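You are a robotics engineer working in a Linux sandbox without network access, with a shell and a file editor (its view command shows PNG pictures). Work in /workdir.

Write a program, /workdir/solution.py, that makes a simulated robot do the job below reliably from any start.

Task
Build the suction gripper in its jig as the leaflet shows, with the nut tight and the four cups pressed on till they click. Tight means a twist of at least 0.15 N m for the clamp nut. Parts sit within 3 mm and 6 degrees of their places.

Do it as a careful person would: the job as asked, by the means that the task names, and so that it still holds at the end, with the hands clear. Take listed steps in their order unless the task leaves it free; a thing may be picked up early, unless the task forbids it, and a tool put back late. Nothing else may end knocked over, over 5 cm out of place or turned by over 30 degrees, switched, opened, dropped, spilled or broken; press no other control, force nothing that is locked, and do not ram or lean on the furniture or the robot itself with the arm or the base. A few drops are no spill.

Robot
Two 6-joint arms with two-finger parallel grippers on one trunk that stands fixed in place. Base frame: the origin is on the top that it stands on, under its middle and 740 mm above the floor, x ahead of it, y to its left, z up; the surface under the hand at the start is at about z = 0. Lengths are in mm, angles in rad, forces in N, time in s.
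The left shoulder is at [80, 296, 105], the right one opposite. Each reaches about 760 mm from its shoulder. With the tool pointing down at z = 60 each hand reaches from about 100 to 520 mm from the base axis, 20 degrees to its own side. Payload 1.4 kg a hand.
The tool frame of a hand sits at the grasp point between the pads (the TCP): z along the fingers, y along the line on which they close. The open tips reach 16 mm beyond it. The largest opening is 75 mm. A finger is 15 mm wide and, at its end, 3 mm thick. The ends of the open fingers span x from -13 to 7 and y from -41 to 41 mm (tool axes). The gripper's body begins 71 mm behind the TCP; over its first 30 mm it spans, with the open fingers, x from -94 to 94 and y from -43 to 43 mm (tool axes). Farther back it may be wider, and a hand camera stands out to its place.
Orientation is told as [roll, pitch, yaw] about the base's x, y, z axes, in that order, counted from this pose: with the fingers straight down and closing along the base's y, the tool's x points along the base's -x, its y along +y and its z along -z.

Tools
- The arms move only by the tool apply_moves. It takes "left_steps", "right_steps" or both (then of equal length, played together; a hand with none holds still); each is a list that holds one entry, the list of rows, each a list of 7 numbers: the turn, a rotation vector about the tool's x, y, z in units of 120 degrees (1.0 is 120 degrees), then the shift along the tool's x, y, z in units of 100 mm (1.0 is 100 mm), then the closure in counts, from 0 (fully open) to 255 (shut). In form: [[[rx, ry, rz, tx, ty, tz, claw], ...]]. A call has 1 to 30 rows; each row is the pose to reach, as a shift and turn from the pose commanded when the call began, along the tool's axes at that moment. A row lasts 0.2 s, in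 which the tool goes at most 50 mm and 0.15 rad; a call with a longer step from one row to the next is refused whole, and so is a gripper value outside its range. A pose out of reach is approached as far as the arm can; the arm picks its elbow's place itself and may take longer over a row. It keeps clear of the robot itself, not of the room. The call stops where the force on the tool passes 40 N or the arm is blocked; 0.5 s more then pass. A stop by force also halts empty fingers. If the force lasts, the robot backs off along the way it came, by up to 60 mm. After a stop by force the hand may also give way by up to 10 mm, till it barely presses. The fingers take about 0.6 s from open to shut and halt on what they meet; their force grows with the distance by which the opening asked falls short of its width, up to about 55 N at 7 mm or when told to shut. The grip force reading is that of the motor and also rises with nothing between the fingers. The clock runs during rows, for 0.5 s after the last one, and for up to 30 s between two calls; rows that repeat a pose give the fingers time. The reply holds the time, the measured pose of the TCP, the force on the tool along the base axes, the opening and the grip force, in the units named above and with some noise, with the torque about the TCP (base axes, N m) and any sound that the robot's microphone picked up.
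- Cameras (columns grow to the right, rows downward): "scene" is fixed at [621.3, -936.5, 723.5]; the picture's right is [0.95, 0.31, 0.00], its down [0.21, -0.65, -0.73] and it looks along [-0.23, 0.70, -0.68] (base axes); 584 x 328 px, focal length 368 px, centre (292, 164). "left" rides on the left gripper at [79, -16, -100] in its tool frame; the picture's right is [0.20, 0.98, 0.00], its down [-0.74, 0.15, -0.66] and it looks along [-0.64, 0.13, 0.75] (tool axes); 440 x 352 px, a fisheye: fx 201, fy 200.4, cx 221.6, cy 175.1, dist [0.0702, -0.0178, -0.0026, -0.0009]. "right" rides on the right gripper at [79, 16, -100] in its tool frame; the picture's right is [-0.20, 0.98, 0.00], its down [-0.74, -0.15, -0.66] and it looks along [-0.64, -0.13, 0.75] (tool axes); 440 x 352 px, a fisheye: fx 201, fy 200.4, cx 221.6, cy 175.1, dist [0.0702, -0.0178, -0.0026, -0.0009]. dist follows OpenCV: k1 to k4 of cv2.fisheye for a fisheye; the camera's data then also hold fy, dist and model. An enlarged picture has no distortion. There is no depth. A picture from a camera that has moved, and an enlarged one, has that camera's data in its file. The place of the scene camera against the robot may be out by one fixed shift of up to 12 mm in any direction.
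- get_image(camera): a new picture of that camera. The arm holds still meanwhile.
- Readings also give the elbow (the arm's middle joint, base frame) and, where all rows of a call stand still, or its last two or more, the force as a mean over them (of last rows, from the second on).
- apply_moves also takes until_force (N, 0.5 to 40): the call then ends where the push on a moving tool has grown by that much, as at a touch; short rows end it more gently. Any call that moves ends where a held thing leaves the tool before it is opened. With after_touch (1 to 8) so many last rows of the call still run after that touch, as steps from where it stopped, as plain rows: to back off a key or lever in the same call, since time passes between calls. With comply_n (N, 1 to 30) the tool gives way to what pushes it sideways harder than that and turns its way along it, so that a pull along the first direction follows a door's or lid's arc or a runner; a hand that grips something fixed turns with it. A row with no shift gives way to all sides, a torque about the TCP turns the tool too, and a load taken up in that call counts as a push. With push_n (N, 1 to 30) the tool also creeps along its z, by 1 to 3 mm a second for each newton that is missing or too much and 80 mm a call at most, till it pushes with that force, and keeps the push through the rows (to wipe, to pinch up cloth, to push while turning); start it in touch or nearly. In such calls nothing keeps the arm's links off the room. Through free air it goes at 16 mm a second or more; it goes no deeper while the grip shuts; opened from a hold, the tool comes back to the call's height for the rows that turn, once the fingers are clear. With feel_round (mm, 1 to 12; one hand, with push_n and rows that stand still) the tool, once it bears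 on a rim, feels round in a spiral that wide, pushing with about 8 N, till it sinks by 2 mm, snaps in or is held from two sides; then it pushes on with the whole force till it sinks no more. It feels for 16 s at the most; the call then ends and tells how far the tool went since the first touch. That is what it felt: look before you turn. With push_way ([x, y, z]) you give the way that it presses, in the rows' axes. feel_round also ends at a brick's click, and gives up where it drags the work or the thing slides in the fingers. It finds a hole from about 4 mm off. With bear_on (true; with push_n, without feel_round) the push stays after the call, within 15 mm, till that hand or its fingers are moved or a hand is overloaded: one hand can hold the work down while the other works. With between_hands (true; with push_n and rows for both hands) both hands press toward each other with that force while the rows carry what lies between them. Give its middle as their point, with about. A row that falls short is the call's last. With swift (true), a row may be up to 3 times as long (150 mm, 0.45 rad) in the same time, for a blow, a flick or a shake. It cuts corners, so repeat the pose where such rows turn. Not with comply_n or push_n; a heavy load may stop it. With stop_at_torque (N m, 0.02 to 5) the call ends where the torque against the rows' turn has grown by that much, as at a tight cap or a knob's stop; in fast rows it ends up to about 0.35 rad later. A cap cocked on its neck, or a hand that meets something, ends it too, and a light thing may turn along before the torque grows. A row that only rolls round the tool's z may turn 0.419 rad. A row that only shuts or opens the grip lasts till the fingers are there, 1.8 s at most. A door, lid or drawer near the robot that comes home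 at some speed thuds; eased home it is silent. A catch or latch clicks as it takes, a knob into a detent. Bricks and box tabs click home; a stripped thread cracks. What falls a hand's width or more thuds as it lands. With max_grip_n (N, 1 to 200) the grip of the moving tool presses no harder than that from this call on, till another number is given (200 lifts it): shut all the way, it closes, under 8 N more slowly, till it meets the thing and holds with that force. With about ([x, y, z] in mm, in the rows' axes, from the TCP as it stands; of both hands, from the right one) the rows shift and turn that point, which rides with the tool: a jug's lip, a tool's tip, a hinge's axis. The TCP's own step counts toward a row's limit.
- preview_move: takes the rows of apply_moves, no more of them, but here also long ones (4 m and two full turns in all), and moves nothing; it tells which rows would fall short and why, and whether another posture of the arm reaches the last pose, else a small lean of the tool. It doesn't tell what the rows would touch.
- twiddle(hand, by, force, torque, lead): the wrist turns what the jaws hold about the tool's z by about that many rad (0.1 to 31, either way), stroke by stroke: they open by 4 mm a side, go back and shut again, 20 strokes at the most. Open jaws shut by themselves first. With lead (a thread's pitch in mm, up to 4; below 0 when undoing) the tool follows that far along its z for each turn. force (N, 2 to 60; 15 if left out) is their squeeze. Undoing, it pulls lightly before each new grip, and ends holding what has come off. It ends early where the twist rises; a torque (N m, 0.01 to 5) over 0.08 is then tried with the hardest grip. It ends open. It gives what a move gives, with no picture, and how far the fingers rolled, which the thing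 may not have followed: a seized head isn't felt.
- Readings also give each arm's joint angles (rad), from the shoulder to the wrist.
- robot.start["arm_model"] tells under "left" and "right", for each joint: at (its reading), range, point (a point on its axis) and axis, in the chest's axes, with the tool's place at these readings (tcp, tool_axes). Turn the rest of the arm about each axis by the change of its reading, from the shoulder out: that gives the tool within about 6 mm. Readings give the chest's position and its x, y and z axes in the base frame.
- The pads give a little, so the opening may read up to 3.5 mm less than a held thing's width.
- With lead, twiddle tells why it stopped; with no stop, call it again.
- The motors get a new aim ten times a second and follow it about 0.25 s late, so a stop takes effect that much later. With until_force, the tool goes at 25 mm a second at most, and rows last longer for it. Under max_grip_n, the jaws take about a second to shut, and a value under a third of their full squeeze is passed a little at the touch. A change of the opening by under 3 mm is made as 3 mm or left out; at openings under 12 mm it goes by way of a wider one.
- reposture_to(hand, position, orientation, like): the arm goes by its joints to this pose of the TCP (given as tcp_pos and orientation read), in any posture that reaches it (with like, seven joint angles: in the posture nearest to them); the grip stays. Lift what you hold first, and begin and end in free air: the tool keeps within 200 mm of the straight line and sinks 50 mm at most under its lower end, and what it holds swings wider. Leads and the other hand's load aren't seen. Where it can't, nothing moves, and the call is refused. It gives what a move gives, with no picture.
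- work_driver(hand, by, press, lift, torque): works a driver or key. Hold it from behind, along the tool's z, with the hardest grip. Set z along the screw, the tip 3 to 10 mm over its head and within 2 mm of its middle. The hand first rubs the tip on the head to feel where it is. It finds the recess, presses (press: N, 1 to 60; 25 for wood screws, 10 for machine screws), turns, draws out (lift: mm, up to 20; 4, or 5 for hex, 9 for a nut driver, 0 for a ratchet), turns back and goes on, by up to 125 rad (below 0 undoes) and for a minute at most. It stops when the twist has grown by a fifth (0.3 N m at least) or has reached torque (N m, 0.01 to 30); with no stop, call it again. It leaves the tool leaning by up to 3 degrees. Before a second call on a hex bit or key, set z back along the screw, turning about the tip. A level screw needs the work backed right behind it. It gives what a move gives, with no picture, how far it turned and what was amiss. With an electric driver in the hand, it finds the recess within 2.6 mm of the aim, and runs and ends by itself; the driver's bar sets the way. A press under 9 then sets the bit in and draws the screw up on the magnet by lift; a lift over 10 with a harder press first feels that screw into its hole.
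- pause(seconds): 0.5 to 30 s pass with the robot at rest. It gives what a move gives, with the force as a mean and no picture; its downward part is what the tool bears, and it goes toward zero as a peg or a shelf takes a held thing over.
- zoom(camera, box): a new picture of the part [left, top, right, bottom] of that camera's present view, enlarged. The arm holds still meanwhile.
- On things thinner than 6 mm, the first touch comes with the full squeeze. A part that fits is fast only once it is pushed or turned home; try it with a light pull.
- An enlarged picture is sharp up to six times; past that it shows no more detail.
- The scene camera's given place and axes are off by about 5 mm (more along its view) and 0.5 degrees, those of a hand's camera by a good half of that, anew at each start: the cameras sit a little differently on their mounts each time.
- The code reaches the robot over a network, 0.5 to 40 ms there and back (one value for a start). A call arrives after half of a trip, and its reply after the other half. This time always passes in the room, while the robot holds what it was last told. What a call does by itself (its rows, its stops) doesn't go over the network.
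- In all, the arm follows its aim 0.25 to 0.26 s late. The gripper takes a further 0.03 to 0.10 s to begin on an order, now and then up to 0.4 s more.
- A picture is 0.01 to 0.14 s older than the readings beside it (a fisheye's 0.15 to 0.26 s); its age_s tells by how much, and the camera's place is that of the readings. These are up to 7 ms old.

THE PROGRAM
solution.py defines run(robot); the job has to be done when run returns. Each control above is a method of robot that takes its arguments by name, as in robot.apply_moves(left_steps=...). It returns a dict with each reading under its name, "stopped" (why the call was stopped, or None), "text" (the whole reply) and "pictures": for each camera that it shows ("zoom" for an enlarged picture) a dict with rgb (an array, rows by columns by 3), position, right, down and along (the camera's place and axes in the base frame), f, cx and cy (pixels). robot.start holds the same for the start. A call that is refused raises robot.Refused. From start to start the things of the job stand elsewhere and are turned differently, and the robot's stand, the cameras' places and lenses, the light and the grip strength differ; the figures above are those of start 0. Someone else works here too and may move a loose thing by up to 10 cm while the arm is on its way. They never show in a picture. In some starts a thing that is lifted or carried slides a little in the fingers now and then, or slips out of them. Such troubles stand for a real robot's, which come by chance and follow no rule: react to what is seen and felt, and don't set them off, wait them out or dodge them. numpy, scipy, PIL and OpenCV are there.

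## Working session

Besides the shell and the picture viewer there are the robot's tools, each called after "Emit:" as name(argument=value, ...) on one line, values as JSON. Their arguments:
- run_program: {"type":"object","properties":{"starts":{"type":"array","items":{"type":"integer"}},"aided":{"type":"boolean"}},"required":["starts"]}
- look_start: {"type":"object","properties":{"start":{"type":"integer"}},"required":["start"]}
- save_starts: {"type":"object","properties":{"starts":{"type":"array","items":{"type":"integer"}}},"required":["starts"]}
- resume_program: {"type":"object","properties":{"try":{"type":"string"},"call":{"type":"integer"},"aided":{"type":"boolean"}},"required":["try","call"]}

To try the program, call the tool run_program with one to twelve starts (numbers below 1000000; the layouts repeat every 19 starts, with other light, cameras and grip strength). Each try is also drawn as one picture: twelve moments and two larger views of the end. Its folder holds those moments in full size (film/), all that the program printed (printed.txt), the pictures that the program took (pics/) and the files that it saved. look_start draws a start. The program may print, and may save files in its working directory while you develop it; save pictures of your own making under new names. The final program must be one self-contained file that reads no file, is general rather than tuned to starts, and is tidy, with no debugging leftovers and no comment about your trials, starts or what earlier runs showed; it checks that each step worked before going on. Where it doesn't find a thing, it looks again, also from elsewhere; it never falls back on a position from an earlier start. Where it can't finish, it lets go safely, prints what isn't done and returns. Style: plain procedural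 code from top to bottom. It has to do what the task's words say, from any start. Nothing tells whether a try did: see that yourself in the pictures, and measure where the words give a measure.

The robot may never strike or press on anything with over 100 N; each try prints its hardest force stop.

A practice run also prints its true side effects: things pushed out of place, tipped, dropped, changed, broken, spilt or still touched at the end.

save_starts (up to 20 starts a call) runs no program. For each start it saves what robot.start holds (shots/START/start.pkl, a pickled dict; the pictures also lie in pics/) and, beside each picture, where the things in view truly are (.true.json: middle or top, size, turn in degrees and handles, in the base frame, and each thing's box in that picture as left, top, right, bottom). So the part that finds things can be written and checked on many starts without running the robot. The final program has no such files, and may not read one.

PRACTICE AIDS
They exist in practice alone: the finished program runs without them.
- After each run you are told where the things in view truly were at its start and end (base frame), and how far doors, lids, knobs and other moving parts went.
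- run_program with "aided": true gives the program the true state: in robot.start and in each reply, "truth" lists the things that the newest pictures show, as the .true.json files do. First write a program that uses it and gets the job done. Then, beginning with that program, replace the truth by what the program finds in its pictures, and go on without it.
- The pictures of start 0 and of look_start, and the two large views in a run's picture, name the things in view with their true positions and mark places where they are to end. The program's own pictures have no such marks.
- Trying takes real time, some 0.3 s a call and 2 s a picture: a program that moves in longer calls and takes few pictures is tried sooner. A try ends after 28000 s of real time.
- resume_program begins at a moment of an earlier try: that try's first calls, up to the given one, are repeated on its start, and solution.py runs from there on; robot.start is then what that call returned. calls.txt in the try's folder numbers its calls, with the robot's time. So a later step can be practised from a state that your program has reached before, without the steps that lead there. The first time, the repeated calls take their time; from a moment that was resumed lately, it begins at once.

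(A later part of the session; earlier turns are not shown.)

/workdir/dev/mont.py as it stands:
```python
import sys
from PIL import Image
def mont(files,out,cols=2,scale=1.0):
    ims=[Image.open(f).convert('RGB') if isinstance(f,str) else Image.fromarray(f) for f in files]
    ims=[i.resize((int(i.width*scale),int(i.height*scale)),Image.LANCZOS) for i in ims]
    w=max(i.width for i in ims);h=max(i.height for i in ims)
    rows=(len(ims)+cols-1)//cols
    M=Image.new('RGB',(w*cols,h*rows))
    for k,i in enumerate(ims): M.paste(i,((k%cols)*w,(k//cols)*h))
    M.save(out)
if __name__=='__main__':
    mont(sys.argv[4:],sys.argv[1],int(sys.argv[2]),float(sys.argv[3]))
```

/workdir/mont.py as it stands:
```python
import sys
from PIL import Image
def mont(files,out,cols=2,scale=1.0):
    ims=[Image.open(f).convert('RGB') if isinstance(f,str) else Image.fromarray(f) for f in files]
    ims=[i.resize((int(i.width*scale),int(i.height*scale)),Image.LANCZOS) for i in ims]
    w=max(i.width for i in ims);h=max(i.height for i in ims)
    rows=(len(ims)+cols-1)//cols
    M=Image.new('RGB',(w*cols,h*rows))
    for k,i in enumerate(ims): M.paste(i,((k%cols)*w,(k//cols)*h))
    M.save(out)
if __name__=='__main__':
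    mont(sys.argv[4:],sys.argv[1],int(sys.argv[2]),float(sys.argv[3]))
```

```bash
cd /workdir && cat src/50_survey.py; cat dev/debug.py dev/t_a.py dev/t_b.py build.py dev/lg.sh
```

```text
# ------------------------------------------------------------------ looking

STOCK = {"hub": 1, "stem": 4, "long arm": 1, "short arm": 1, "ejector": 1, "nut": 1, "spring": 4, "cup": 4}
TABLE_MIDDLE, TABLE_REACH = np.array([350.0, 0.0]), 760


def things(kind=None, state=None):
    return [t for t in S["things"] if kind in (None, t["kind"]) and state in (None, t["state"])]


def add_thing(kind, pose, state="loose"):
    S["things"].append(dict(kind=kind, pose=pose, state=state))
    log("add", kind, vector(pose)[:3], np.degrees(yaw_of(pose)))  # dev
    return S["things"][-1]


def on_table(T):
    """The same pose, level and with the table at its proper height."""
    return upright(T[0, 3], T[1, 3], yaw_of(T))


def nearest_twin(kind, T, like):
    """Of the poses in which a thing looks the same as at T, the one nearest to another."""
    spin, folds = yaw_of(inv(T) @ like), KINDS[kind]["folds"]
    return T @ turn(2, spin - wrap(spin, 2 * np.pi / folds) if folds else spin)


def bodies(camera, but=(), margin=None):
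    """All that a camera may see, as (shape, pose); with a margin, as hulls that are so much too big."""
    found = []
    for thing in S["things"]:
        about = KINDS[thing["kind"]]
        if about["shape"] and thing["state"] != "held" and not any(thing is b for b in but):
            found.append((about["shape"] if margin is None else filled(about["hulls"], margin), thing["pose"]))
    for hand in HANDS:
        arm = S[hand]
        found.append((fingers(arm["gap"]), tool_at(hand)) if hand == camera else (filled(arm_hulls(hand), 8), np.eye(4)))
        if arm["load"] and not any(arm["load"] is b for b in but):
            found.append((KINDS[arm["load"]["kind"]]["shape"], tool_at(hand) @ arm["grip"]))
    return found


def peek(hand, points, margin=10.0):
    """An enlarged picture from a hand's camera that takes in the points and so many mm round them."""
    arm = S[hand]
    pose, lens = tool_at(hand) @ arm["lens"], arm["fisheye"]
    local = moved(inv(pose), np.reshape(points, (-1, 3)))
    uv, extra = project(lens, local), (margin * lens["f"] / norm(local))[:, None]
    limit = np.array(lens["size"])
    low, high = np.clip((uv - extra).min(0), 0, limit), np.clip((uv + extra).max(0), 0, limit)
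    side = np.clip((high - low).max(), 60, 300)
    corner = np.clip((low + high - side) / 2, 0, limit - side)
    reply = S["robot"].zoom(camera=hand, box=[int(v) for v in (*corner, *(corner + side))])
    return prepared(reply["pictures"]["zoom"], pose)


def corners_of(kind, T):
    signs = np.array(list(itertools.product((-1, 1), repeat=3)))
    return np.vstack([moved(T @ frame, signs * half) for frame, half, _ in KINDS[kind]["hulls"]])


def scene_picture():
    """The scene camera's view of the table at four times its size, pieced together."""
    whole = prepared(S["robot"].get_image(camera="scene")["pictures"]["scene"])
    width, height = np.array(whole["size"]) // 4
    rgb = cv2.resize(whole["rgb"][:4 * height, :4 * width].astype(np.float32), None, fx=4, fy=4)
    spots = pixels(whole, table_spots(40))
    for i, j in np.unique((spots[inside(whole, spots, 0)] // [width, height]).astype(int).clip(0, 3), axis=0):
        box = [int(v) for v in (i * width, j * height, (i + 1) * width, (j + 1) * height)]
        tile = cv2.resize(S["robot"].zoom(camera="scene", box=box)["pictures"]["zoom"]["rgb"], (4 * width, 4 * height))
        area = rgb[4 * box[1]:4 * box[3], 4 * box[0]:4 * box[2]]
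        area[:] = tile * (area.mean((0, 1)) / tile.mean((0, 1)))
    picture = prepared(dict(whole, rgb=rgb, f=4 * whole["f"], cx=4 * whole["cx"], cy=4 * whole["cy"]))
    return dict(picture, pose=S["scene error"] @ picture["told"])


def table_spots(step):
    """Spots on the table that a hand can reach."""
    spots = np.stack(np.meshgrid(np.arange(-60, 800, step), np.arange(-720, 721, step), 0.0), -1).reshape(-1, 3)
    reach = np.array([norm(spots[:, :2] - S[hand]["base"][:2]) for hand in HANDS]).min(0)
    return spots[(reach > 110) & (reach < 740)]


def parked(hand, swing):
    return np.array([swing * np.sign(S[hand]["base"][1]), -0.45, 1.9, 1.45, 0, 0])


def park_swings(hand):
    """The swings at which an arm can wait, those that hide least from the scene camera first."""
    whole, spots = S["scene"], table_spots(25)
    weight, swings = np.exp(-(norm(spots[:, :2] - [330, 0]) / 350) ** 2), np.array([0.9, 1.2, 1.5, 1.9, 2.3])
    seen = [weight @ sampled(open_view(whole, [(filled(arm_hulls(hand, parked(hand, swing))), np.eye(4))]), pixels(whole, spots))
            for swing in swings]
    return swings[np.argsort(-np.array(seen) / weight.sum() + 0.02 * np.abs(swings - 1.5))]


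def draw_back(hand, swing):
    """Folds an arm and swings it aside; nothing on the table has to be known for that."""
    folded = parked(hand, swing)
    return follow(hand, spaced(hand, [S[hand]["q"], np.r_[S[hand]["q"][0], folded[1:]], folded], 38, 0.115), 75)


def find_jig_and_leaflet():
    """Finds both in the scene camera's view, and levels that camera by the jig. Returns the picture."""
    for choice in range(4):
        for hand in HANDS:
            draw_back(hand, park_swings(hand)[choice])
        picture = scene_picture()
        if not things("jig"):
            found = find(picture, "jig", TABLE_MIDDLE, 450, bodies("scene", margin=8), sureness=12)
            log("jig", [f[:2] for f in found])  # dev
            if found and found[0][0] > 0.6:
                seen = fit_pose([picture], KINDS["jig"]["shape"], found[0][2], [5, 5, 8, 0.006, 0.006, 0.02], bodies("scene"))[0]
                jig = on_table(shift(0.5 * (at_height(picture, pixels(picture, seen[:3, 3]), 0) - seen[:3, 3])) @ seen)
                S["scene error"] = jig @ inv(seen)
                picture["pose"] = S["scene error"] @ picture["told"]
                S["jig"] = add_thing("jig", jig, "fixed")
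        if things("jig") and not things("leaflet"):
            find_leaflet(picture)
        if things("leaflet"):
            break
    return picture


def find_leaflet(picture):
    hiding = bodies("scene", margin=8)
    mask, shape, fits = open_view(picture, hiding), KINDS["leaflet"]["shape"], []
    for spot in blobs(picture, mask, "leaflet", TABLE_MIDDLE, TABLE_REACH, KINDS["leaflet"]["middle"][2])[:2]:
        facing = np.arctan2(spot[1], spot[0]) - np.pi / 2
        trials = [slide(picture, mask, "leaflet", upright(spot[0], spot[1], facing + yaw) @ shift(0, 26), 120)
                  for yaw in np.arange(-1.2, 1.21, 0.12)]
        for standing, T in sorted(trials, key=lambda trial: -trial[0])[:5]:
            for nudge in (-20, 0, 20):
                P, share = settle_on_table(picture, "leaflet", T @ shift(0, nudge), hiding, 25, 2)
                fits.append((share + slide(picture, mask, "leaflet", P, 0)[0], P))
    merit, T = max(fits, key=lambda fit: fit[0], default=(0, None))
    log("leaflet", merit, np.round(sorted([f[0] for f in fits])[::-1], 2))  # dev
    if merit > 0.65:
        add_thing("leaflet", on_table(T), "fixed")
        along = nearest_twin("jig", S["jig"]["pose"], T)
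        add_thing("wall", upright(T[0, 3], T[1, 3], yaw_of(along)) @ shift(0, 110), "fixed")


def find_tray(picture, hiding):
    mask = open_view(picture, hiding)
    for spot in blobs(picture, mask, "tray", TABLE_MIDDLE, TABLE_REACH, KINDS["tray"]["middle"][2])[:1]:
        standing, T = slide(picture, mask, "tray", upright(*spot[:2]), 30)
        if standing > 0.5:
            add_thing("tray", on_table(T), "fixed")


def sight_jig(hand, sighting, reach):
    """Measures the jig in a picture from a hand's camera; returns whether it was seen well."""
    arm, jig, shape = S[hand], S["jig"]["pose"], KINDS["jig"]["shape"]
    tool = tool_at(hand, sighting["q"])
    picture, hiding, T = dict(sighting["picture"], pose=tool @ arm["lens"]), [(fingers(75), tool)], jig
    if reach > 15:
        found = find(picture, "jig", jig[:2, 3], 3 * reach, hiding, sureness=15)
        T = nearest_twin("jig", found[0][2], jig) if found else jig
    px = max(min(reach, 15) * scale_at(picture, T[:3, 3]), 6)
    T, share, count, doubt = fit_pose([picture], shape, T, [20, 20, 20, 0.1, 0.1, 0.1], hiding, np.geomspace(px, 2.5, 5))
    log("sight jig", hand, round(share, 2), count, round(picture["f"]), vector(inv(jig) @ T) * [1, 1, 1, 1000, 1000, 1000], np.sqrt(np.diag(doubt)) * [1, 1, 1, 1000, 1000, 1000])  # dev
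    if share < 0.85: show("jig", picture, [(shape, T)], hiding)  # dev
    doubt = 2 * doubt + np.diag(np.square([0.5, 0.5, 0.3, 0.001, 0.001, 0.002]))
    sighting.update(seen=inv(picture["pose"]) @ T, weight=np.linalg.cholesky(inv(doubt)))
    return share > 0.7 and count > 60


def viewpoints(hand, swings, count):
    """Random arm angles at which the hand points downward, well clear of all things."""
    angles = S["dice"].uniform([swings[0], -0.6, 0.7, 0, -0.6, -1.9], [swings[1], 1.2, 2.5, 1.45, 0.6, 1.9], (count, 6))
    tools = tool_at(hand, angles)
    able = (tools[:, 2, 2] < -0.65) & (tools[:, 2, 3] > 120) & (tools[:, 2, 3] < 330)
    room, lowest = clearance(tools[able], gripper_balls(hand, 75), obstacles(hand, other_parked=True), 60)
    return angles[able][(room > 55) & (lowest > 110)]


def in_view(hand, angles, points):
    """For each set of angles: which points the hand's camera shows clear of the fingers, and the way to them."""
    tools = tool_at(hand, angles)
    sight = points - (tools @ S[hand]["lens"])[:, None, :3, 3]
    local = sight @ tools[:, :3, :3]
    ahead, aside = np.arctan2(-local[..., 0], local[..., 2]), np.arctan2(np.abs(local[..., 1]), norm(local[..., ::2]))
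    return (ahead > 0) & (ahead < 0.6) & (aside < 0.6), sight


def jig_views(hand, count):
    """Arm angles, as unlike as may be, from which the hand's camera has a good view of the jig."""
    jig = S["jig"]["pose"]
    way = jig[:2, 3] - S[hand]["base"][:2]
    angles = viewpoints(hand, np.arctan2(way[1], way[0]) + np.array([-0.7, 0.7]), 30000)
    shown, sight = in_view(hand, angles, moved(jig, [[x, y, 23] for x in (-120, 0, 120) for y in (-82, 0, 82)]))
    distance = norm(sight[:, 4])
    good = (shown.mean(1) > 0.6) & (distance < max(300, norm(way) - 170)) & (sight[:, 4, 2] < -0.55 * distance)
    angles, merit = angles[good], (shown.mean(1) + distance / 400 - 0.1 * norm(angles[:, 4:]))[good]
    log("views", len(angles))  # dev
    views = [angles[merit.argmax()]] if len(angles) else []
    while 0 < len(views) < count:
        views.append(angles[np.argmax(norm((angles[:, None] - views) * [2, 1.5, 1.5, 1.5, 1.5, 0.7]).min(1))])
    return views


def learn_lens(hand, pictures):
    """Finds how a hand's camera truly sits, from its view of the open fingers."""
    arm = S[hand]
    own, shape, lens = [dict(picture, pose=arm["told lens"]) for picture in pictures], fingers(75), arm["told lens"]
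    spread = [4, 4, 8, 0.005, 0.005, 0.005]
    fits = [fit_pose(own[:2], shape, np.eye(4), spread, (), (20, 10, 5, 2.5), lens, [x, 0, z, 0, 0, 0], 60)
            for x, z in itertools.product((-4, 0, 4), (-8, 0, 8))]
    start = vector(inv(lens) @ max(fits, key=lambda fit: fit[1])[0] @ lens)
    T, share, _, _ = fit_pose(own, shape, np.eye(4), spread, (), (5, 3, 2.5), lens, start, 150)
    log("lens", hand, np.round([f[1] for f in fits], 2), share, vector(T) * [1, 1, 1, 1000, 1000, 1000])  # dev
    show("lens", own[0], [(fingers(75), T)], [])  # dev
    arm["lens"] = inv(T) @ arm["told lens"]
    adopt(hand, arm["errors"])


def calibrate(hand, count):
    """Learns an arm's errors from views of the jig. Returns whether there were enough."""
    arm, views, sightings, close_ups = S[hand], jig_views(hand, count), [], []
    while views:
        view = views.pop(np.argmin(norm(np.array(views) - arm["q"])) if sightings else 0)
        if not travel(hand, view, 75):
            continue
        reach = 40 if len(arm["sightings"]) < 2 else 15
        sightings.append(dict(q=arm["q"], picture=peek(hand, corners_of("jig", S["jig"]["pose"]), reach)))
        if len(close_ups) < 4:
            close_ups.append(peek(hand, moved(tool_at(hand), [[0, 45, 10], [0, -45, 10]])))
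        if sight_jig(hand, sightings[-1], reach):
            arm["sightings"].append(sightings[-1])
            learn_errors(hand)
    if arm["sightings"]:
        learn_lens(hand, close_ups)
        arm["sightings"] = [sighting for sighting in sightings if sight_jig(hand, sighting, 6)]
    if len(arm["sightings"]) < 3:
        return False
    learn_errors(hand)
    log(hand, "errors", arm["errors"][:6] * 1000, arm["errors"][6:] * ([1] * 4 + [1000] * 3 + [1] * 3 + [1000] * 3), "rms", S["rms"], len(arm["sightings"]))  # dev
    return True


def label_side():
    """Finds the jig's axes as the leaflet has them, with the label toward -x."""
    patch, ink = np.stack(np.meshgrid(np.arange(-108, -35, 0.5), np.arange(-74, -54, 0.5), 23.0), -1)[:, :, 0], np.zeros(2)
    sightings = [sighting for hand in HANDS for sighting in S[hand]["sightings"]]
    for sighting, side in itertools.product(sightings, (0, 1)):
        picture = sighting["picture"]
        uv = project(picture, moved(sighting["seen"] @ turn(2, side * np.pi), patch))
        light = sampled(np.log(picture["planes"][..., 0] + 4), uv)
        detail = np.abs(light - cv2.GaussianBlur(light, (0, 0), 4)) * inside(picture, uv)
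        ink[side] += np.minimum(detail, 0.05).mean()
    log("label", ink * 1000)  # dev
    for sighting in sightings:
        del sighting["picture"]
    S["front"] = S["jig"]["pose"] @ turn(2, np.pi * ink.argmax())


def missing():
    return [kind for kind, count in STOCK.items() if len(things(kind)) < count]


def take_stock(camera, picture, centre, reach):
    """Adds the missing parts that a picture shows."""
    if not things("tray"):
        find_tray(picture, bodies(camera, margin=4))
    for kind in sorted(missing(), key=lambda kind: KINDS[kind]["tint"] not in HUES):
        lacking = STOCK[kind] - len(things(kind))
        found = find(picture, kind, centre, reach, bodies(camera, margin=2), most=lacking, sureness=3)
        log("stock", camera, kind, [(round(float(a), 2), round(float(b), 2), *T[:2, 3].round().astype(int).tolist()) for a, b, T in found])  # dev
        for share, _, T in found:
            if share > 0.6 and len(things(kind)) < STOCK[kind] and is_free(kind, T):
                add_thing(kind, on_table(T))


def is_free(kind, T):
    """Whether a thing could stand there, beside all else that is known."""
    centre = moved(T, KINDS[kind]["middle"])[None]
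    return all(distances(centre, one)[0] > 5 for one in thing_hulls() + arm_hulls("left")[:2] + arm_hulls("right")[:2])


def search(near=None):
    """Looks over the table with the hands' cameras, from one place after another, until no part is missing.

    It begins near the given spot, or else with what the scene camera could not see.
    """
    spots = moved(S["front"], np.stack(np.meshgrid(np.arange(-600, 601, 25), np.arange(-380, 330, 25), 15), -1).reshape(-1, 3))
    spots = spots[np.all([distances(spots, one) > 5 for one in thing_hulls(things(state="loose"))], axis=0)]
    worth = np.exp(-(norm((moved(inv(S["front"]), spots)) / [520, 300, 1e9])) ** 4)
    if near is None:
        worth *= 1 - 0.7 * sampled(S["overview"], pixels(S["scene"], spots))
    else:
        worth = 0.01 * worth + np.exp(-(norm(spots[:, :2] - near[:2]) / 130) ** 2)
    views = []
    for hand in HANDS:
        angles = viewpoints(hand, (-2.3, 2.3), 7000)
        shown, sight = in_view(hand, angles, spots)
        views += [(hand, q, good) for q, good in zip(angles, shown & (norm(sight) < 400) & (sight[..., 2] < -0.6 * norm(sight)))]
    for _ in range(30):
        if not missing():
            break
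        hand, q, good = views.pop(np.argmax([worth[good].sum() * (1 + 0.4 * (hand == S["working"])) for hand, _, good in views]))
        if good.any() and make_room(hand) and travel(hand, q, 75):
            picture = peek(hand, spots[good], 25)
            log("search", hand, spots[good].mean(0), good.sum(), round(worth.sum()), missing())  # dev
            take_stock(hand, picture, spots[good].mean(0)[:2], 260)
            worth[good] *= 0.5 - 0.38 * sampled(open_view(picture, bodies(hand)), pixels(picture, spots[good]))
    return not missing()


def make_room(hand):
    """Parks the other arm before this one sets to work."""
    other = HANDS[1 - HANDS.index(hand)]
    S["working"] = hand
    return norm(S[other]["q"] - S[other]["rest"]) < 0.2 or travel(other, S[other]["rest"], 75)


def begin(robot):
    S.update(robot=robot, things=[], heard="", working=None, dice=np.random.default_rng(0),
             scene=prepared(robot.start["pictures"]["scene"]))
    S["scene error"] = np.eye(4)
    S["count"] = 0  # dev
    for hand in HANDS:
        shoulder = robot.start["arm_model"][hand]["point"]
        base = np.array([*shoulder[0][:2], robot.start["chest position"][2]])
        S[hand] = dict(base=base, bias=np.zeros(6), claw=0, load=None, sightings=[], levels=[],
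                       fisheye=prepared(robot.start["pictures"][hand]))
    note(robot.start)
    for hand in HANDS:
        arm = S[hand]
        arm["lens"] = arm["told lens"] = inv(forward(hand, arm["q"])) @ arm["fisheye"]["told"]
        adopt(hand, np.zeros(len(DOUBT)))
    for hand in HANDS:
        S[hand]["rest"] = parked(hand, park_swings(hand)[0])
        reset_aim(hand)
    add_thing("mast", np.eye(4), "fixed")


def survey():
    """Finds all things and learns both arms' errors. Returns what stands in the way of the job, if anything."""
    picture = find_jig_and_leaflet()
    if not things("leaflet"):
        return "the jig or the leaflet was not found"
    take_stock("scene", picture, TABLE_MIDDLE, TABLE_REACH)
    S["overview"] = open_view(S["scene"], bodies("scene", margin=10))
    S["main"] = min(HANDS, key=lambda hand: norm(S["jig"]["pose"][:2, 3] - S[hand]["base"][:2]))
    for hand in sorted(HANDS, key=lambda hand: hand == S["main"]):
        make_room(hand)
        if not calibrate(hand, 10 if hand == S["main"] else 7):
            return "the %s arm could not be measured against the jig" % hand
    label_side()
    search()


np.set_printoptions(precision=2, suppress=True, linewidth=250)
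import time, pickle
T0 = time.time()
def log(*a):
    with open("log.txt", "a") as f:
        print("%4.0f %4.0f #%d" % (time.time() - T0, S.get("t", 0), S.get("calls", 0)), *a, file=f)
def show(name, p, drawn, others=()):
    im = (255 * (np.clip(p["rgb"], 0, 255) / 255.) ** 0.65).astype(np.uint8)
    for i, (sh, T) in enumerate(drawn):
        pts, n, ch = outline(p, sh, T, list(others) + [b for j, b in enumerate(drawn) if j != i], 400, True)
        if not len(pts): continue
        uv = pixels(p, moved(T, pts)); off, st = matches(p, uv, n, None, 2.5)
        for u, o, s in zip(uv, off, st):
            cv2.circle(im, tuple((u * 16).round().astype(int)), 13, (0, 255, 0) if abs(o) < 1.2 and s > 1.8 else (255, 0, 255), -1, cv2.LINE_AA, 4)
    cv2.putText(im, "#%d %s" % (S.get("calls", 0), name), (4, 14), 0, .5, (255, 255, 0))
    cv2.imwrite("v%04d_%s.jpg" % (S.get("calls", 0), name.replace(" ", "_")), im[..., ::-1])
def data(*a):
    with open("data.pkl", "ab") as f: pickle.dump((S.get("calls", 0),) + a, f)
def milli(T): return vector(T) * [1, 1, 1, 1000, 1000, 1000]
def resume(robot, file):
    S.update(pickle.load(open(file, "rb"))); S["robot"] = Counted(robot)
def checkpoint(name):
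    pickle.dump({k: v for k, v in S.items() if k != "robot"}, open("state_%04d.pkl" % S.get("calls", 0), "wb"))
    log("checkpoint", name)
class Counted:
    def __init__(self, robot): self.robot = robot; self.start = robot.start; self.Refused = robot.Refused
    def __getattr__(self, name):
        def call(**k):
            r = getattr(self.robot, name)(**k)
            S["calls"] = S.get("calls", 0) + 1
            if r.get("truth"): S["truth"] = r["truth"]
            if name in ("zoom", "get_image"):
                self.n = self.__dict__.get("n", 0) + 1
                light = {k: ({a: b for a, b in v.items() if a != "fisheye"} if k in HANDS else v) for k, v in S.items() if k not in ("robot", "scene", "heard")}
                pickle.dump((self.n, light), open("meta_%04d.pkl" % S["calls"], "wb"))
            return r
        return call
class Stop(Exception): pass
def run(robot):
    begin(Counted(robot))
    print(survey(), missing())
    for n, (kind, seat) in enumerate(seats()[:8]):
        checkpoint("before %d %s" % (n, kind))
        if not bring(kind, seat):
            print("failed", n, kind); break
    checkpoint("end")
def run(robot):
    resume(robot, "/workdir/runs/030_start7/state_0390.pkl")
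    S["overview"] = open_view(S["scene"], [])
    hand = "right"; arm = S[hand]; seat = seats()[8][1]
    log(twist_home(hand))
    arm["load"] = things("nut")[0]
    let_go(hand, "built", seat)
    try:
        for kind, seat in seats()[9:]:
            checkpoint("before " + kind)
            log(kind, bring(kind, seat))
    except Stop: pass
    aim_at(hand, seat)
import glob,sys,re
mode=sys.argv[1] if len(sys.argv)>1 else 'dev'
text=''.join(open(f).read() for f in sorted(glob.glob('/workdir/src/*.py')))
if mode=='final':
    text=''.join(l for l in text.splitlines(True) if not l.rstrip().endswith('# dev'))
else:
    text+=open('/workdir/dev/debug.py').read()
    for f in sys.argv[2:]: text+='\n\n'+open(f).read()
compile(text,'solution.py','exec')
open('/workdir/solution.py','w').write(text)
print(len(text.splitlines()),'lines')
#!/bin/bash
# lg.sh run from-pattern [n]
awk "/$2/{p=1} p" /workdir/runs/$1/log.txt | grep -v "sight jig\|stock\|add \|relocate\|checkpoint" | sed 's/  */ /g; s/\[ /[/g' | cut -d' ' -f${4:-4}- | cut -c1-170 | head -${3:-60}
```

```bash
cd /workdir && ls runs | tail -8; ls runs/031_start7 | grep -v meta | head -70 | tr '\n' ' '; dev/lg.sh 031_start7 "twist" 90 3
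```

```text
024_start0
025_start0
026_start7
027_start7
028_start7
029_start7
030_start7
031_start7
calls.txt data.pkl film film.png log.txt pics printed.txt solution.py state_0395.pkl state_0405.pkl state_0424.pkl state_0443.pkl state_0447.pkl state_0469.pkl state_0489.pkl state_0509.pkl state_0602.pkl state_0692.pkl state_0786.pkl v0398_spring.jpg v0408_aim_spring.jpg v0414_aim_spring.jpg v0417_aim_spring.jpg v0423_aim_spring.jpg v0431_aim_spring.jpg v0433_aim_spring.jpg v0437_aim_spring.jpg v0442_aim_spring.jpg v0450_spring.jpg v0453_spring.jpg v0512_cup.jpg v0512_measure_cup.jpg v0522_cup.jpg v0522_measure_cup.jpg v0531_cup.jpg v0531_measure_cup.jpg v0541_cup.jpg v0541_measure_cup.jpg v0550_cup.jpg v0550_measure_cup.jpg v0559_cup.jpg v0559_measure_cup.jpg v0568_cup.jpg v0568_measure_cup.jpg v0577_cup.jpg v0577_measure_cup.jpg v0587_cup.jpg v0587_measure_cup.jpg v0596_cup.jpg v0596_measure_cup.jpg v0605_cup.jpg v0605_measure_cup.jpg v0614_cup.jpg v0614_measure_cup.jpg v0623_cup.jpg v0623_measure_cup.jpg v0632_cup.jpg v0632_measure_cup.jpg v0641_cup.jpg v0641_measure_cup.jpg v0650_cup.jpg v0650_measure_cup.jpg v0659_cup.jpg v0659_measure_cup.jpg v0668_cup.jpg v0668_measure_cup.jpg v0677_cup.jpg v0677_measure_cup.jpg v0686_cup.jpg v0686_measure_cup.jpg 861 #392 twist [-2.37 -0.86 0.71 0.3 0.04 6.69] [-0.36 0.07 -0.06 -0. 0. 0.48] [-0.08 -0.01 0.18] 27.1
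862 #393 0.18
864 #395 plan spring [93.18 -107.06] right cost 2.1 tilt 0 to None
880 #403 settle [7.6, 2.0, 1.4] [-7.42 20. -20. -2.24 6.42 14.71]
881 #404 closed 14.6 [-0.51 -1.05 1.13 4.89 6.16 5.18] [-0.95 0.01 1.21 0.03 6.29 10.33]
888 #408 in hand 1.02 [-1.42 -1.12 -0.62 19.08 6.38 -1229.51] 874
888 #408 jig 0.8 160 [-0.03 0.91 0.21 1.51 3.6 1.54] [0.21 0.06 0.38]
888 #408 miss 3.43
902 #413 settle [7.2, 2.1, 0.7, 1.1, 0.3] [-3.44 -5.25 8.36 -4.85 3.11 19.58]
902 #414 in hand 1.17 [-2.48 -0.47 -0.51 57.23 -84.18 -1347.96] 935
902 #414 jig 0.69 116 [-0.06 0.1 -0.06 0.21 2.54 1.48] [0.24 0.07 0.44]
902 #414 miss 3.2
908 #416 settle [5.2, 0.4] [-3.73 -9.92 8.51 11.7 0.94 16.55]
908 #417 in hand 1.06 [-1.78 -0.78 0.2 -78.58 49.91 -1522.99] 982
908 #417 jig 0.7 85 [-1.88 0.63 -0.02 -1.94 -0.13 -0.79] [0.21 0.07 0.51]
908 #417 miss 4.31
921 #422 settle [3.0, 1.0, 0.9, 1.3, 0.8] [-2.29 -3.31 4.8 1.28 2.28 18.06]
921 #423 in hand 1.18 [-1.83 -0.5 -1.32 44.08 -97.47 -1472.08] 911
921 #423 jig 0.74 117 [0.28 0.73 0.16 0.24 2.18 1.53] [0.27 0.07 0.39]
921 #423 miss 4.43
921 #423 hover [0.38 -0.41 38.78 -105.06 161.97 1.44] [-3.8 -0.8 -2.4]
924 #424 sunk [0.9 -0.44 29.2 -90.62 139.81 5.29] [-3.4 -0.8 -0.4]
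928 #425 wiggled [0.38 -0.21 28.38 -86.93 135.43 21.13] [-7.3 -0.9 2.9]
931 #426 down [0.73 0.42 27.84 -17.98 30.52 18.86] [6.5 1. 18. ]
935 #427 wiggled [0.92 0.38 28.73 -15.64 26.14 35.03] [-5.6 -1. 4.4]
940 #428 wiggled [0.97 0.42 28.84 -10.06 21. 53.18] [-5. -0.2 4.5]
944 #429 wiggled [1.27 1.26 28.99 -0.2 15.09 73.36] [-3.1 0.8 4.6]
945 #431 in hand 1.36 [0.24 -1.15 -3.5 58.39 -37.4 -1377.78] 732
945 #431 jig 0.76 156 [-1.09 -0.23 0.2 -1.12 2.72 3.88] [0.19 0.08 0.43]
945 #431 miss 17.55
948 #432 settle [0.3] [-2.11 -5.19 8.68 -1.52 3.72 17.51]
948 #433 in hand 1.11 [-2.19 -1.36 1.41 -85.7 60.6 -1239.83] 936
948 #433 jig 0.71 91 [0.07 0.26 0. 0.59 2.21 2.01] [0.27 0.07 0.52]
948 #433 miss 3.85
957 #436 settle [0.6, 0.7, 0.2] [-1.43 -1.07 6.18 -2.45 3.3 18.5 ]
957 #437 in hand 1.12 [-0.57 -0.74 -1.88 27.81 -36.81 -1130.92] 878
957 #437 jig 0.82 150 [0.35 0.33 0.02 0.87 1.87 2.7 ] [0.26 0.07 0.38]
957 #437 miss 3.22
968 #441 settle [4.0, 2.5, 0.8, 0.3] [-3.57 -8.36 11.68 -2. -0.3 17.94]
968 #442 in hand 1.14 [-0.88 -0.2 -2.5 51.34 -109.23 -1452.1 ] 913
968 #442 jig 0.76 137 [0.03 -0.61 0.05 0.53 1.83 2.02] [0.24 0.07 0.46]
968 #442 miss 2.66
968 #442 hover [-0.94 -3.37 40.39 -72.36 51.76 -2.19] [0.6 -0.6 0.6]
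971 #443 sunk [-0.51 -3.53 25.1 -49.34 13.6 3.87] [-8.9 -0.2 -3.5]
974 #444 down [-1.78 -3.65 3.04 -15.9 6.9 14.76] [1.3 0. 1.7]
978 #445 wiggled [-2.42 -4.37 -1.85 -10.67 -2.9 28.37] [-7.3 -1. 0.9]
980 #447 spring True
980 #447 plan spring [141.56 67.36] right cost 2.0 tilt 12 to None
985 #450 plan spring [142.6 68.96] right cost 2.1 tilt 0 to None
988 #453 plan spring [141.36 66.63] left cost inf tilt 0 to [124.39 4.94]
988 #453 plan spring [75.44 125.15] right cost 2.7 tilt 24 to None
994 #454 HEARD right hand out of reach, approached as far as the arm can: row 4 (row 4: the arm would meet the other arm; short by 12.0 mm and 0.07 rad)
994 #454 RESYNC None [-107.42 -9.61 -216.32 392.72 80.39 262.28]
995 #455 plan spring [141.36 66.63] left cost inf tilt 0 to [232.27 80.75]
995 #455 plan spring [75.44 125.15] right cost 2.7 tilt 24 to None
998 #456 HEARD right hand out of reach, approached as far as the arm can: row 1 (row 1: the arm would meet the other arm; short by 33.0 mm and 0.122 rad)
998 #456 RESYNC None [-106.89 -8.3 -216.96 391.88 82.08 261. ]
999 #457 plan spring [141.36 66.63] left cost inf tilt 0 to [305.89 77.1 ]
999 #457 plan spring [75.44 125.15] right cost 2.7 tilt 24 to None
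1003 #458 HEARD right hand out of reach, approached as far as the arm can: row 1 (row 1: the arm would meet the other arm; short by 32.0 mm and 0.122 rad)
1003 #458 RESYNC None [-107.16 -8.22 -216.7 391.64 81.96 260.57]
1004 #459 plan spring [141.36 66.63] left cost inf tilt 0 to [386.37 9.6 ]
1004 #459 plan spring [75.44 125.15] right cost 2.7 tilt 24 to None
1008 #460 HEARD right hand out of reach, approached as far as the arm can: row 1 (row 1: the arm would meet the other arm; short by 32.0 mm and 0.122 rad)
1008 #460 RESYNC None [-106.96 -8.85 -215.77 391.27 81.99 260.75]
1009 #461 plan spring [141.36 66.63] left cost inf tilt 0 to [172.67 -16.86]
1009 #461 plan spring [75.44 125.15] right cost 2.7 tilt 24 to None
1012 #462 HEARD right hand out of reach, approached as far as the arm can: row 1 (row 1: the arm would meet the other arm; short by 34.0 mm and 0.122 rad)
1012 #462 RESYNC None [-106.96 -8.81 -215.45 391.01 81.99 260.75]
1013 #463 plan spring [141.36 66.63] left cost inf tilt 0 to [194.7 -27.47]
1013 #463 plan spring [75.44 125.15] right cost 2.7 tilt 24 to None
1016 #464 HEARD right hand out of reach, approached as far as the arm can: row 1 (row 1: the arm would meet the other arm; short by 34.0 mm and 0.122 rad)
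1016 #464 RESYNC None [-106.72 -8.86 -215.4 391.01 82.03 260.96]
1017 #465 plan spring [141.36 66.63] left cost inf tilt 0 to [138.95 91.92]
1017 #465 plan spring [75.44 125.15] right cost 2.7 tilt 24 to None
1020 #466 HEARD right hand out of reach, approached as far as the arm can: row 1 (row 1: the arm would meet the other arm; short by 32.0 mm and 0.122 rad)
1020 #466 RESYNC None [-107.11 -9.96 -213.97 391.08 81.97 260.6 ]
1021 #467 plan spring [141.36 66.63] left cost inf tilt 0 to [141.33 -44.41]
1021 #467 plan spring [75.44 125.15] right cost 2.7 tilt 24 to None
1024 #468 HEARD right hand out of reach, approached as far as the arm can: row 1 (row 1: the arm would meet the other arm; short by 32.0 mm and 0.122 rad)
1024 #468 RESYNC None [-107.1 -9.03 -214.85 392.52 82.07 260.6 ]
1025 #469 spring False
1025 #469 plan spring [141.36 66.63] left cost inf tilt 0 to [273.62 45.85]
1025 #469 plan spring [75.44 125.15] right cost 2.7 tilt 24 to None
1028 #470 HEARD right hand out of reach, approached as far as the arm can: row 1 (row 1: the arm would meet the other arm; short by 32.0 mm and 0.122 rad)
1028 #470 RESYNC None [-106.86 -9.34 -213.97 391.88 82.1 260.82]
1029 #471 plan spring [141.36 66.63] left cost inf tilt 0 to [232.68 -16.79]
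1029 #471 plan spring [75.44 125.15] right cost 2.7 tilt 24 to None
1033 #472 HEARD right hand out of reach, approached as far as the arm can: row 1 (row 1: the arm would meet the other arm; short by 32.0 mm and 0.122 rad)
1033 #472 RESYNC None [-106.83 -9.84 -213.3 391.67 82.19 260.82]
```

```bash
cd /workdir && cat dev/lib.py | head -120; ls start0 shots 2>/dev/null | head -40 | tr '\n' ' '; ls *.png *.jpg 2>/dev/null | head
```

```text
import glob,pickle,json,sys,os,time
for _f in sorted(glob.glob('/workdir/src/*.py')): exec(compile(open(_f).read(),_f,'exec'))
def log(*a): print(*a)
def show(*a): pass
def data(*a): pass
def milli(T): return vector(T) * [1, 1, 1, 1000, 1000, 1000]
from PIL import Image
sys.path.insert(0,'/workdir/dev')
from mont import mont
np.set_printoptions(precision=2,suppress=True,linewidth=200)
for _h,_y in (('left',300),('right',-300)): S.setdefault(_h,{})['base']=np.array([60,_y,105.])
def loadpic(f):
    p=json.load(open(f[:-4]+'.json')); p['rgb']=np.array(Image.open(f).convert('RGB')); return prepared(p)
def gam(im): return (255*(im/255.)**0.65).astype(np.uint8)
def overlay(p,bodies,others=(),k=2):
    im=cv2.resize(gam(p['rgb']),None,fx=k,fy=k,interpolation=cv2.INTER_CUBIC)
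    for i,(sh,T) in enumerate(bodies):
        pts,n,ch=outline(p,sh,T,list(others)+[b for j,b in enumerate(bodies) if j!=i],2000,True)
        if not len(pts): continue
        uv=pixels(p,moved(T,pts)); off,st=matches(p,uv,n,None,2.5)
        for u,o,s in zip(uv,off,st):
            cv2.circle(im,tuple((((u+.5)*k-.5)*16).round().astype(int)),20,(0,255,0) if abs(o)<1.2 and s>1.8 else (255,0,255),-1,cv2.LINE_AA,4)
    return im
def readT(r,h):
    T=np.eye(4); T[:3,:3]=Rotation.from_euler('xyz',r[h+'_orientation']).as_matrix()
    return shift(r[h+'_tcp_pos'])@T@DOWN
def cost(views,reach=3):
    tot=0;n=0
    for p,sh,T,others in views:
        pts,nr,ch=outline(p,sh,T,others,2000)
        if not len(pts): continue
        off,st=matches(p,pixels(p,moved(T,pts)),nr,ch,reach)
        tot+=np.sum(np.where(st>1.5,1-np.exp(-(off/(reach/2.5))**2),1)); n+=len(pts)
    return tot/n
def descend(f,x,steps,rounds=6,shrink=.6):
    x=np.array(x,float); steps=np.array(steps,float)*np.ones(len(x)); best=f(x)
    for r in range(rounds):
        for i in range(len(x)):
            if not steps[i]: continue
            for s in (1,-1):
                moved_=False
                while True:
                    y=x.copy(); y[i]+=s*steps[i]; c=f(y)
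                    if c<best: best,x,moved_=c,y,True
                    else: break
                if moved_: break
        steps*=shrink
    return x,best
def rawpic(f):
    p=json.load(open(f[:-4]+'.json')); p['rgb']=np.array(Image.open(f).convert('RGB')); return p
class Replay:
    """gives back the pictures of a run from call n on"""
    def __init__(m,run,n): m.files=[f for f in sorted(glob.glob(f'/workdir/runs/{run}/pics/*.png')) if int(os.path.basename(f).split('_')[0])>=n]
    def get_image(m,camera): return dict(pictures={camera:rawpic(m.files.pop(0))})
    def zoom(m,**k): return dict(pictures=dict(zoom=rawpic(m.files.pop(0))))
def state(run,n=None):
    f=sorted(glob.glob(f'/workdir/runs/{run}/state_*.pkl'))[-1] if n is None else f'/workdir/runs/{run}/state_{n:04d}.pkl'
    S.clear(); S.update(pickle.load(open(f,'rb')))
def moment(run,call,hand=None):
    """S as it was when that call's picture was taken, and the picture"""
    n,light=pickle.load(open(f'/workdir/runs/{run}/meta_{call:04d}.pkl','rb')); S.clear(); S.update(light)
    f=[f for f in sorted(glob.glob(f'/workdir/runs/{run}/pics/*.png'),key=lambda f:int(os.path.basename(f).split('_')[0])) if not os.path.basename(f).startswith('000')][n-1]
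    p=prepared(rawpic(f)); hand=hand or S['working']
    if hand!='scene': p['pose']=tool_at(hand)@S[hand]['lens']
    return p
def records(run,kind=None):
    f=open(f'/workdir/runs/{run}/data.pkl','rb'); R=[]
    try:
        while True: R.append(pickle.load(f))
    except EOFError: return [r for r in R if kind in (None,r[1])]
from scipy.spatial import cKDTree
def pts_of(sh): E=np.vstack([s['edges'] for s in sh]); return E[:,:3]-E[:,12:]*[0,0,1]
def fit_dims(make,x0,sd,views,reaches=(6,5,4,3,3,2.5)):
    """views: [picture, T, hiding, spread]; refines T in place, returns params"""
    x=np.array(x0,float); sd=np.ones(len(x))*sd; x0=x.copy()
    for reach in reaches:
        sh=make(*x); E=pts_of(sh); tree=cKDTree(E)
        dE=[]
        for i in range(len(x)):
            y=x.copy(); y[i]+=1e-5; dE.append((pts_of(make(*y))-E)/1e-5)
        H=np.diag(1/sd**2); g=(x-x0)/sd**2; tot=[]
        for v in views:
            p,T,hid,spread=v
            T=v[1]=fit_pose([p],sh,T,spread,hid,(),finish=(reach,))[0]
            pts,n,_=outline(p,sh,T,hid,faint=True); uv=pixels(p,moved(T,pts)); off,st=matches(p,uv,n,None,reach); idx=tree.query(pts)[1]
            Jx=np.array([np.sum((pixels(p,moved(T,pts+0.01*d[idx]))-uv)*n,1)/0.01 for d in dE])
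            Jp=np.array([np.sum((pixels(p,moved(T@motion(e),pts))-uv)*n,1)/e.sum() for e in np.diag([.01]*3+[1e-4]*3)])
            w=np.clip((st-1)/3,0,1)/(1+(off/(0.35*reach))**2)**2
            A=np.linalg.inv((Jp*w)@Jp.T+np.diag(1/np.square(spread))); B=(Jx*w)@Jp.T
            H+=(Jx*w)@Jx.T-B@A@B.T; g+=(Jx*w)@-off-B@A@((Jp*w)@-off); tot.append(((abs(off)<1.2)&(st>1.8)).mean())
        x=x-np.linalg.solve(H,g)
    print('dims',x.round(2).tolist(),'+-',np.sqrt(np.diag(np.linalg.inv(H))).round(2).tolist(),'share',np.round(tot,2))
    return x
def loose_view(run,call):
    p=moment(run,call); hand=S['working']; axis=rays_through(p,np.array(p['size'])/2.)
    th=min(things(state='loose'),key=lambda t:-unit(middle_of(t)-p['pose'][:3,3])@axis); kind=th['kind']
    hiding=bodies(hand,but=[th])
    T=on_table(settle_on_table(p,kind,slide(p,open_view(p,hiding),kind,th['pose'],15)[1],hiding,3,1)[0]); px=scale_at(p,T[:3,3])
    T=fit_pose([p],KINDS[kind]['shape'],T,[4,4,4,.004,.004,.05],hiding,(1.5*px,),shift(moved(T,KINDS[kind]['middle'])),finish=np.geomspace(1.2*px,2.5,4))[0]
    return kind,[p,T,hiding,[3,3,3,.002,.002,.02]]
def held_view(run,call):
    p=moment(run,call); hand=S['working']; arm=S[hand]; tool=tool_at(hand); kind=arm['load']['kind']; hiding=bodies(hand,but=[arm['load']])
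    T=fit_pose([p],KINDS[kind]['shape'],tool@arm['grip'],[5,1,5,.015,.04,.02],hiding,(),tool@shift(PAD),finish=(12,8,5,3,2.5))[0]
    return kind,[p,T,hiding,[3,3,3,.02,.02,.02]]
def calls(run,pat): return [int(l.split('#')[1].split()[0]) for l in open(f'/workdir/runs/{run}/log.txt') if re.search(pat,l)]
def sheet(ims,cols=3,size=440):
    ims=[cv2.resize(i,(size,size),interpolation=cv2.INTER_AREA) for i in ims]; ims+=[ims[0]*0]*(-len(ims)%cols)
    cv2.imwrite('/tmp/m.png',np.vstack([np.hstack(ims[i:i+cols]) for i in range(0,len(ims),cols)])[...,::-1])
shots: 0 1 11 12 13 14 15 16 17 18 19 2 20 21 25 29 3 34 35 38 4 5 7 8 9  start0: pics 
```

```bash
cd /workdir && python3 mont.py /tmp/m.png 3 0.7 runs/031_start7/v0398_spring.jpg runs/031_start7/v0414_aim_spring.jpg runs/031_start7/v0442_aim_spring.jpg runs/031_start7/v0450_spring.jpg runs/031_start7/v0512_measure_cup.jpg runs/031_start7/v0522_measure_cup.jpg; grep -A12 "#512" runs/031_start7/log.txt | head -20 | cut -c1-170; ls runs/031_start7/film
```

```text
 589 1114 #512    relocate cup 0.97 0.85 [-0.24  0.1  -0.  ] 0.0 826
 590 1114 #512    measure cup 0.98 [-0.24  0.12  0.31] z 1.87
 595 1123 #516    settle [1.9, 1.0] [ 2.06 -2.43  6.9  -4.58  2.91  2.4 ]
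 597 1124 #517    closed 24.1 [-1.18  0.56 -0.6   3.42 -3.09 -5.48] [-1.16 -0.01 -0.38 -1.15 -3.29 -5.47]
 597 1124 #517    NOT HELD 24.1
 599 1127 #519 plan cup [ 414.1  -415.88] right cost 0.2 tilt 12 to None
 601 1129 #521    relocate cup 0.92 1.0 [ 0.25 -0.57 -0.31] -0.0 186
 603 1129 #522    relocate cup 0.97 0.95 [-0.2   0.02 -0.25] 0.0 793
 603 1129 #522    measure cup 0.95 [ 0.01 -0.01 -0.01] z 1.08
 607 1136 #525    settle [1.0] [ 0.9   5.79 -3.83  4.88  3.82  2.26]
 609 1137 #526    closed 24.2 [-0.55 -0.74  0.44  1.13  8.78  1.29] [-0.4   0.    0.7   0.3   8.95  1.36]
 609 1137 #526    NOT HELD 24.2
 611 1140 #528 plan cup [ 414.17 -416.44] right cost 0.2 tilt 12 to None
 613 1142 #530    relocate cup 0.91 1.0 [0.29 0.4  0.13] -0.0 192
00_629s.png
01_705s.png
02_743s.png
03_828s.png
04_919s.png
05_968s.png
06_1074s.png
07_1131s.png
08_1255s.png
09_1393s.png
10_1469s.png
11_1628s.png
```

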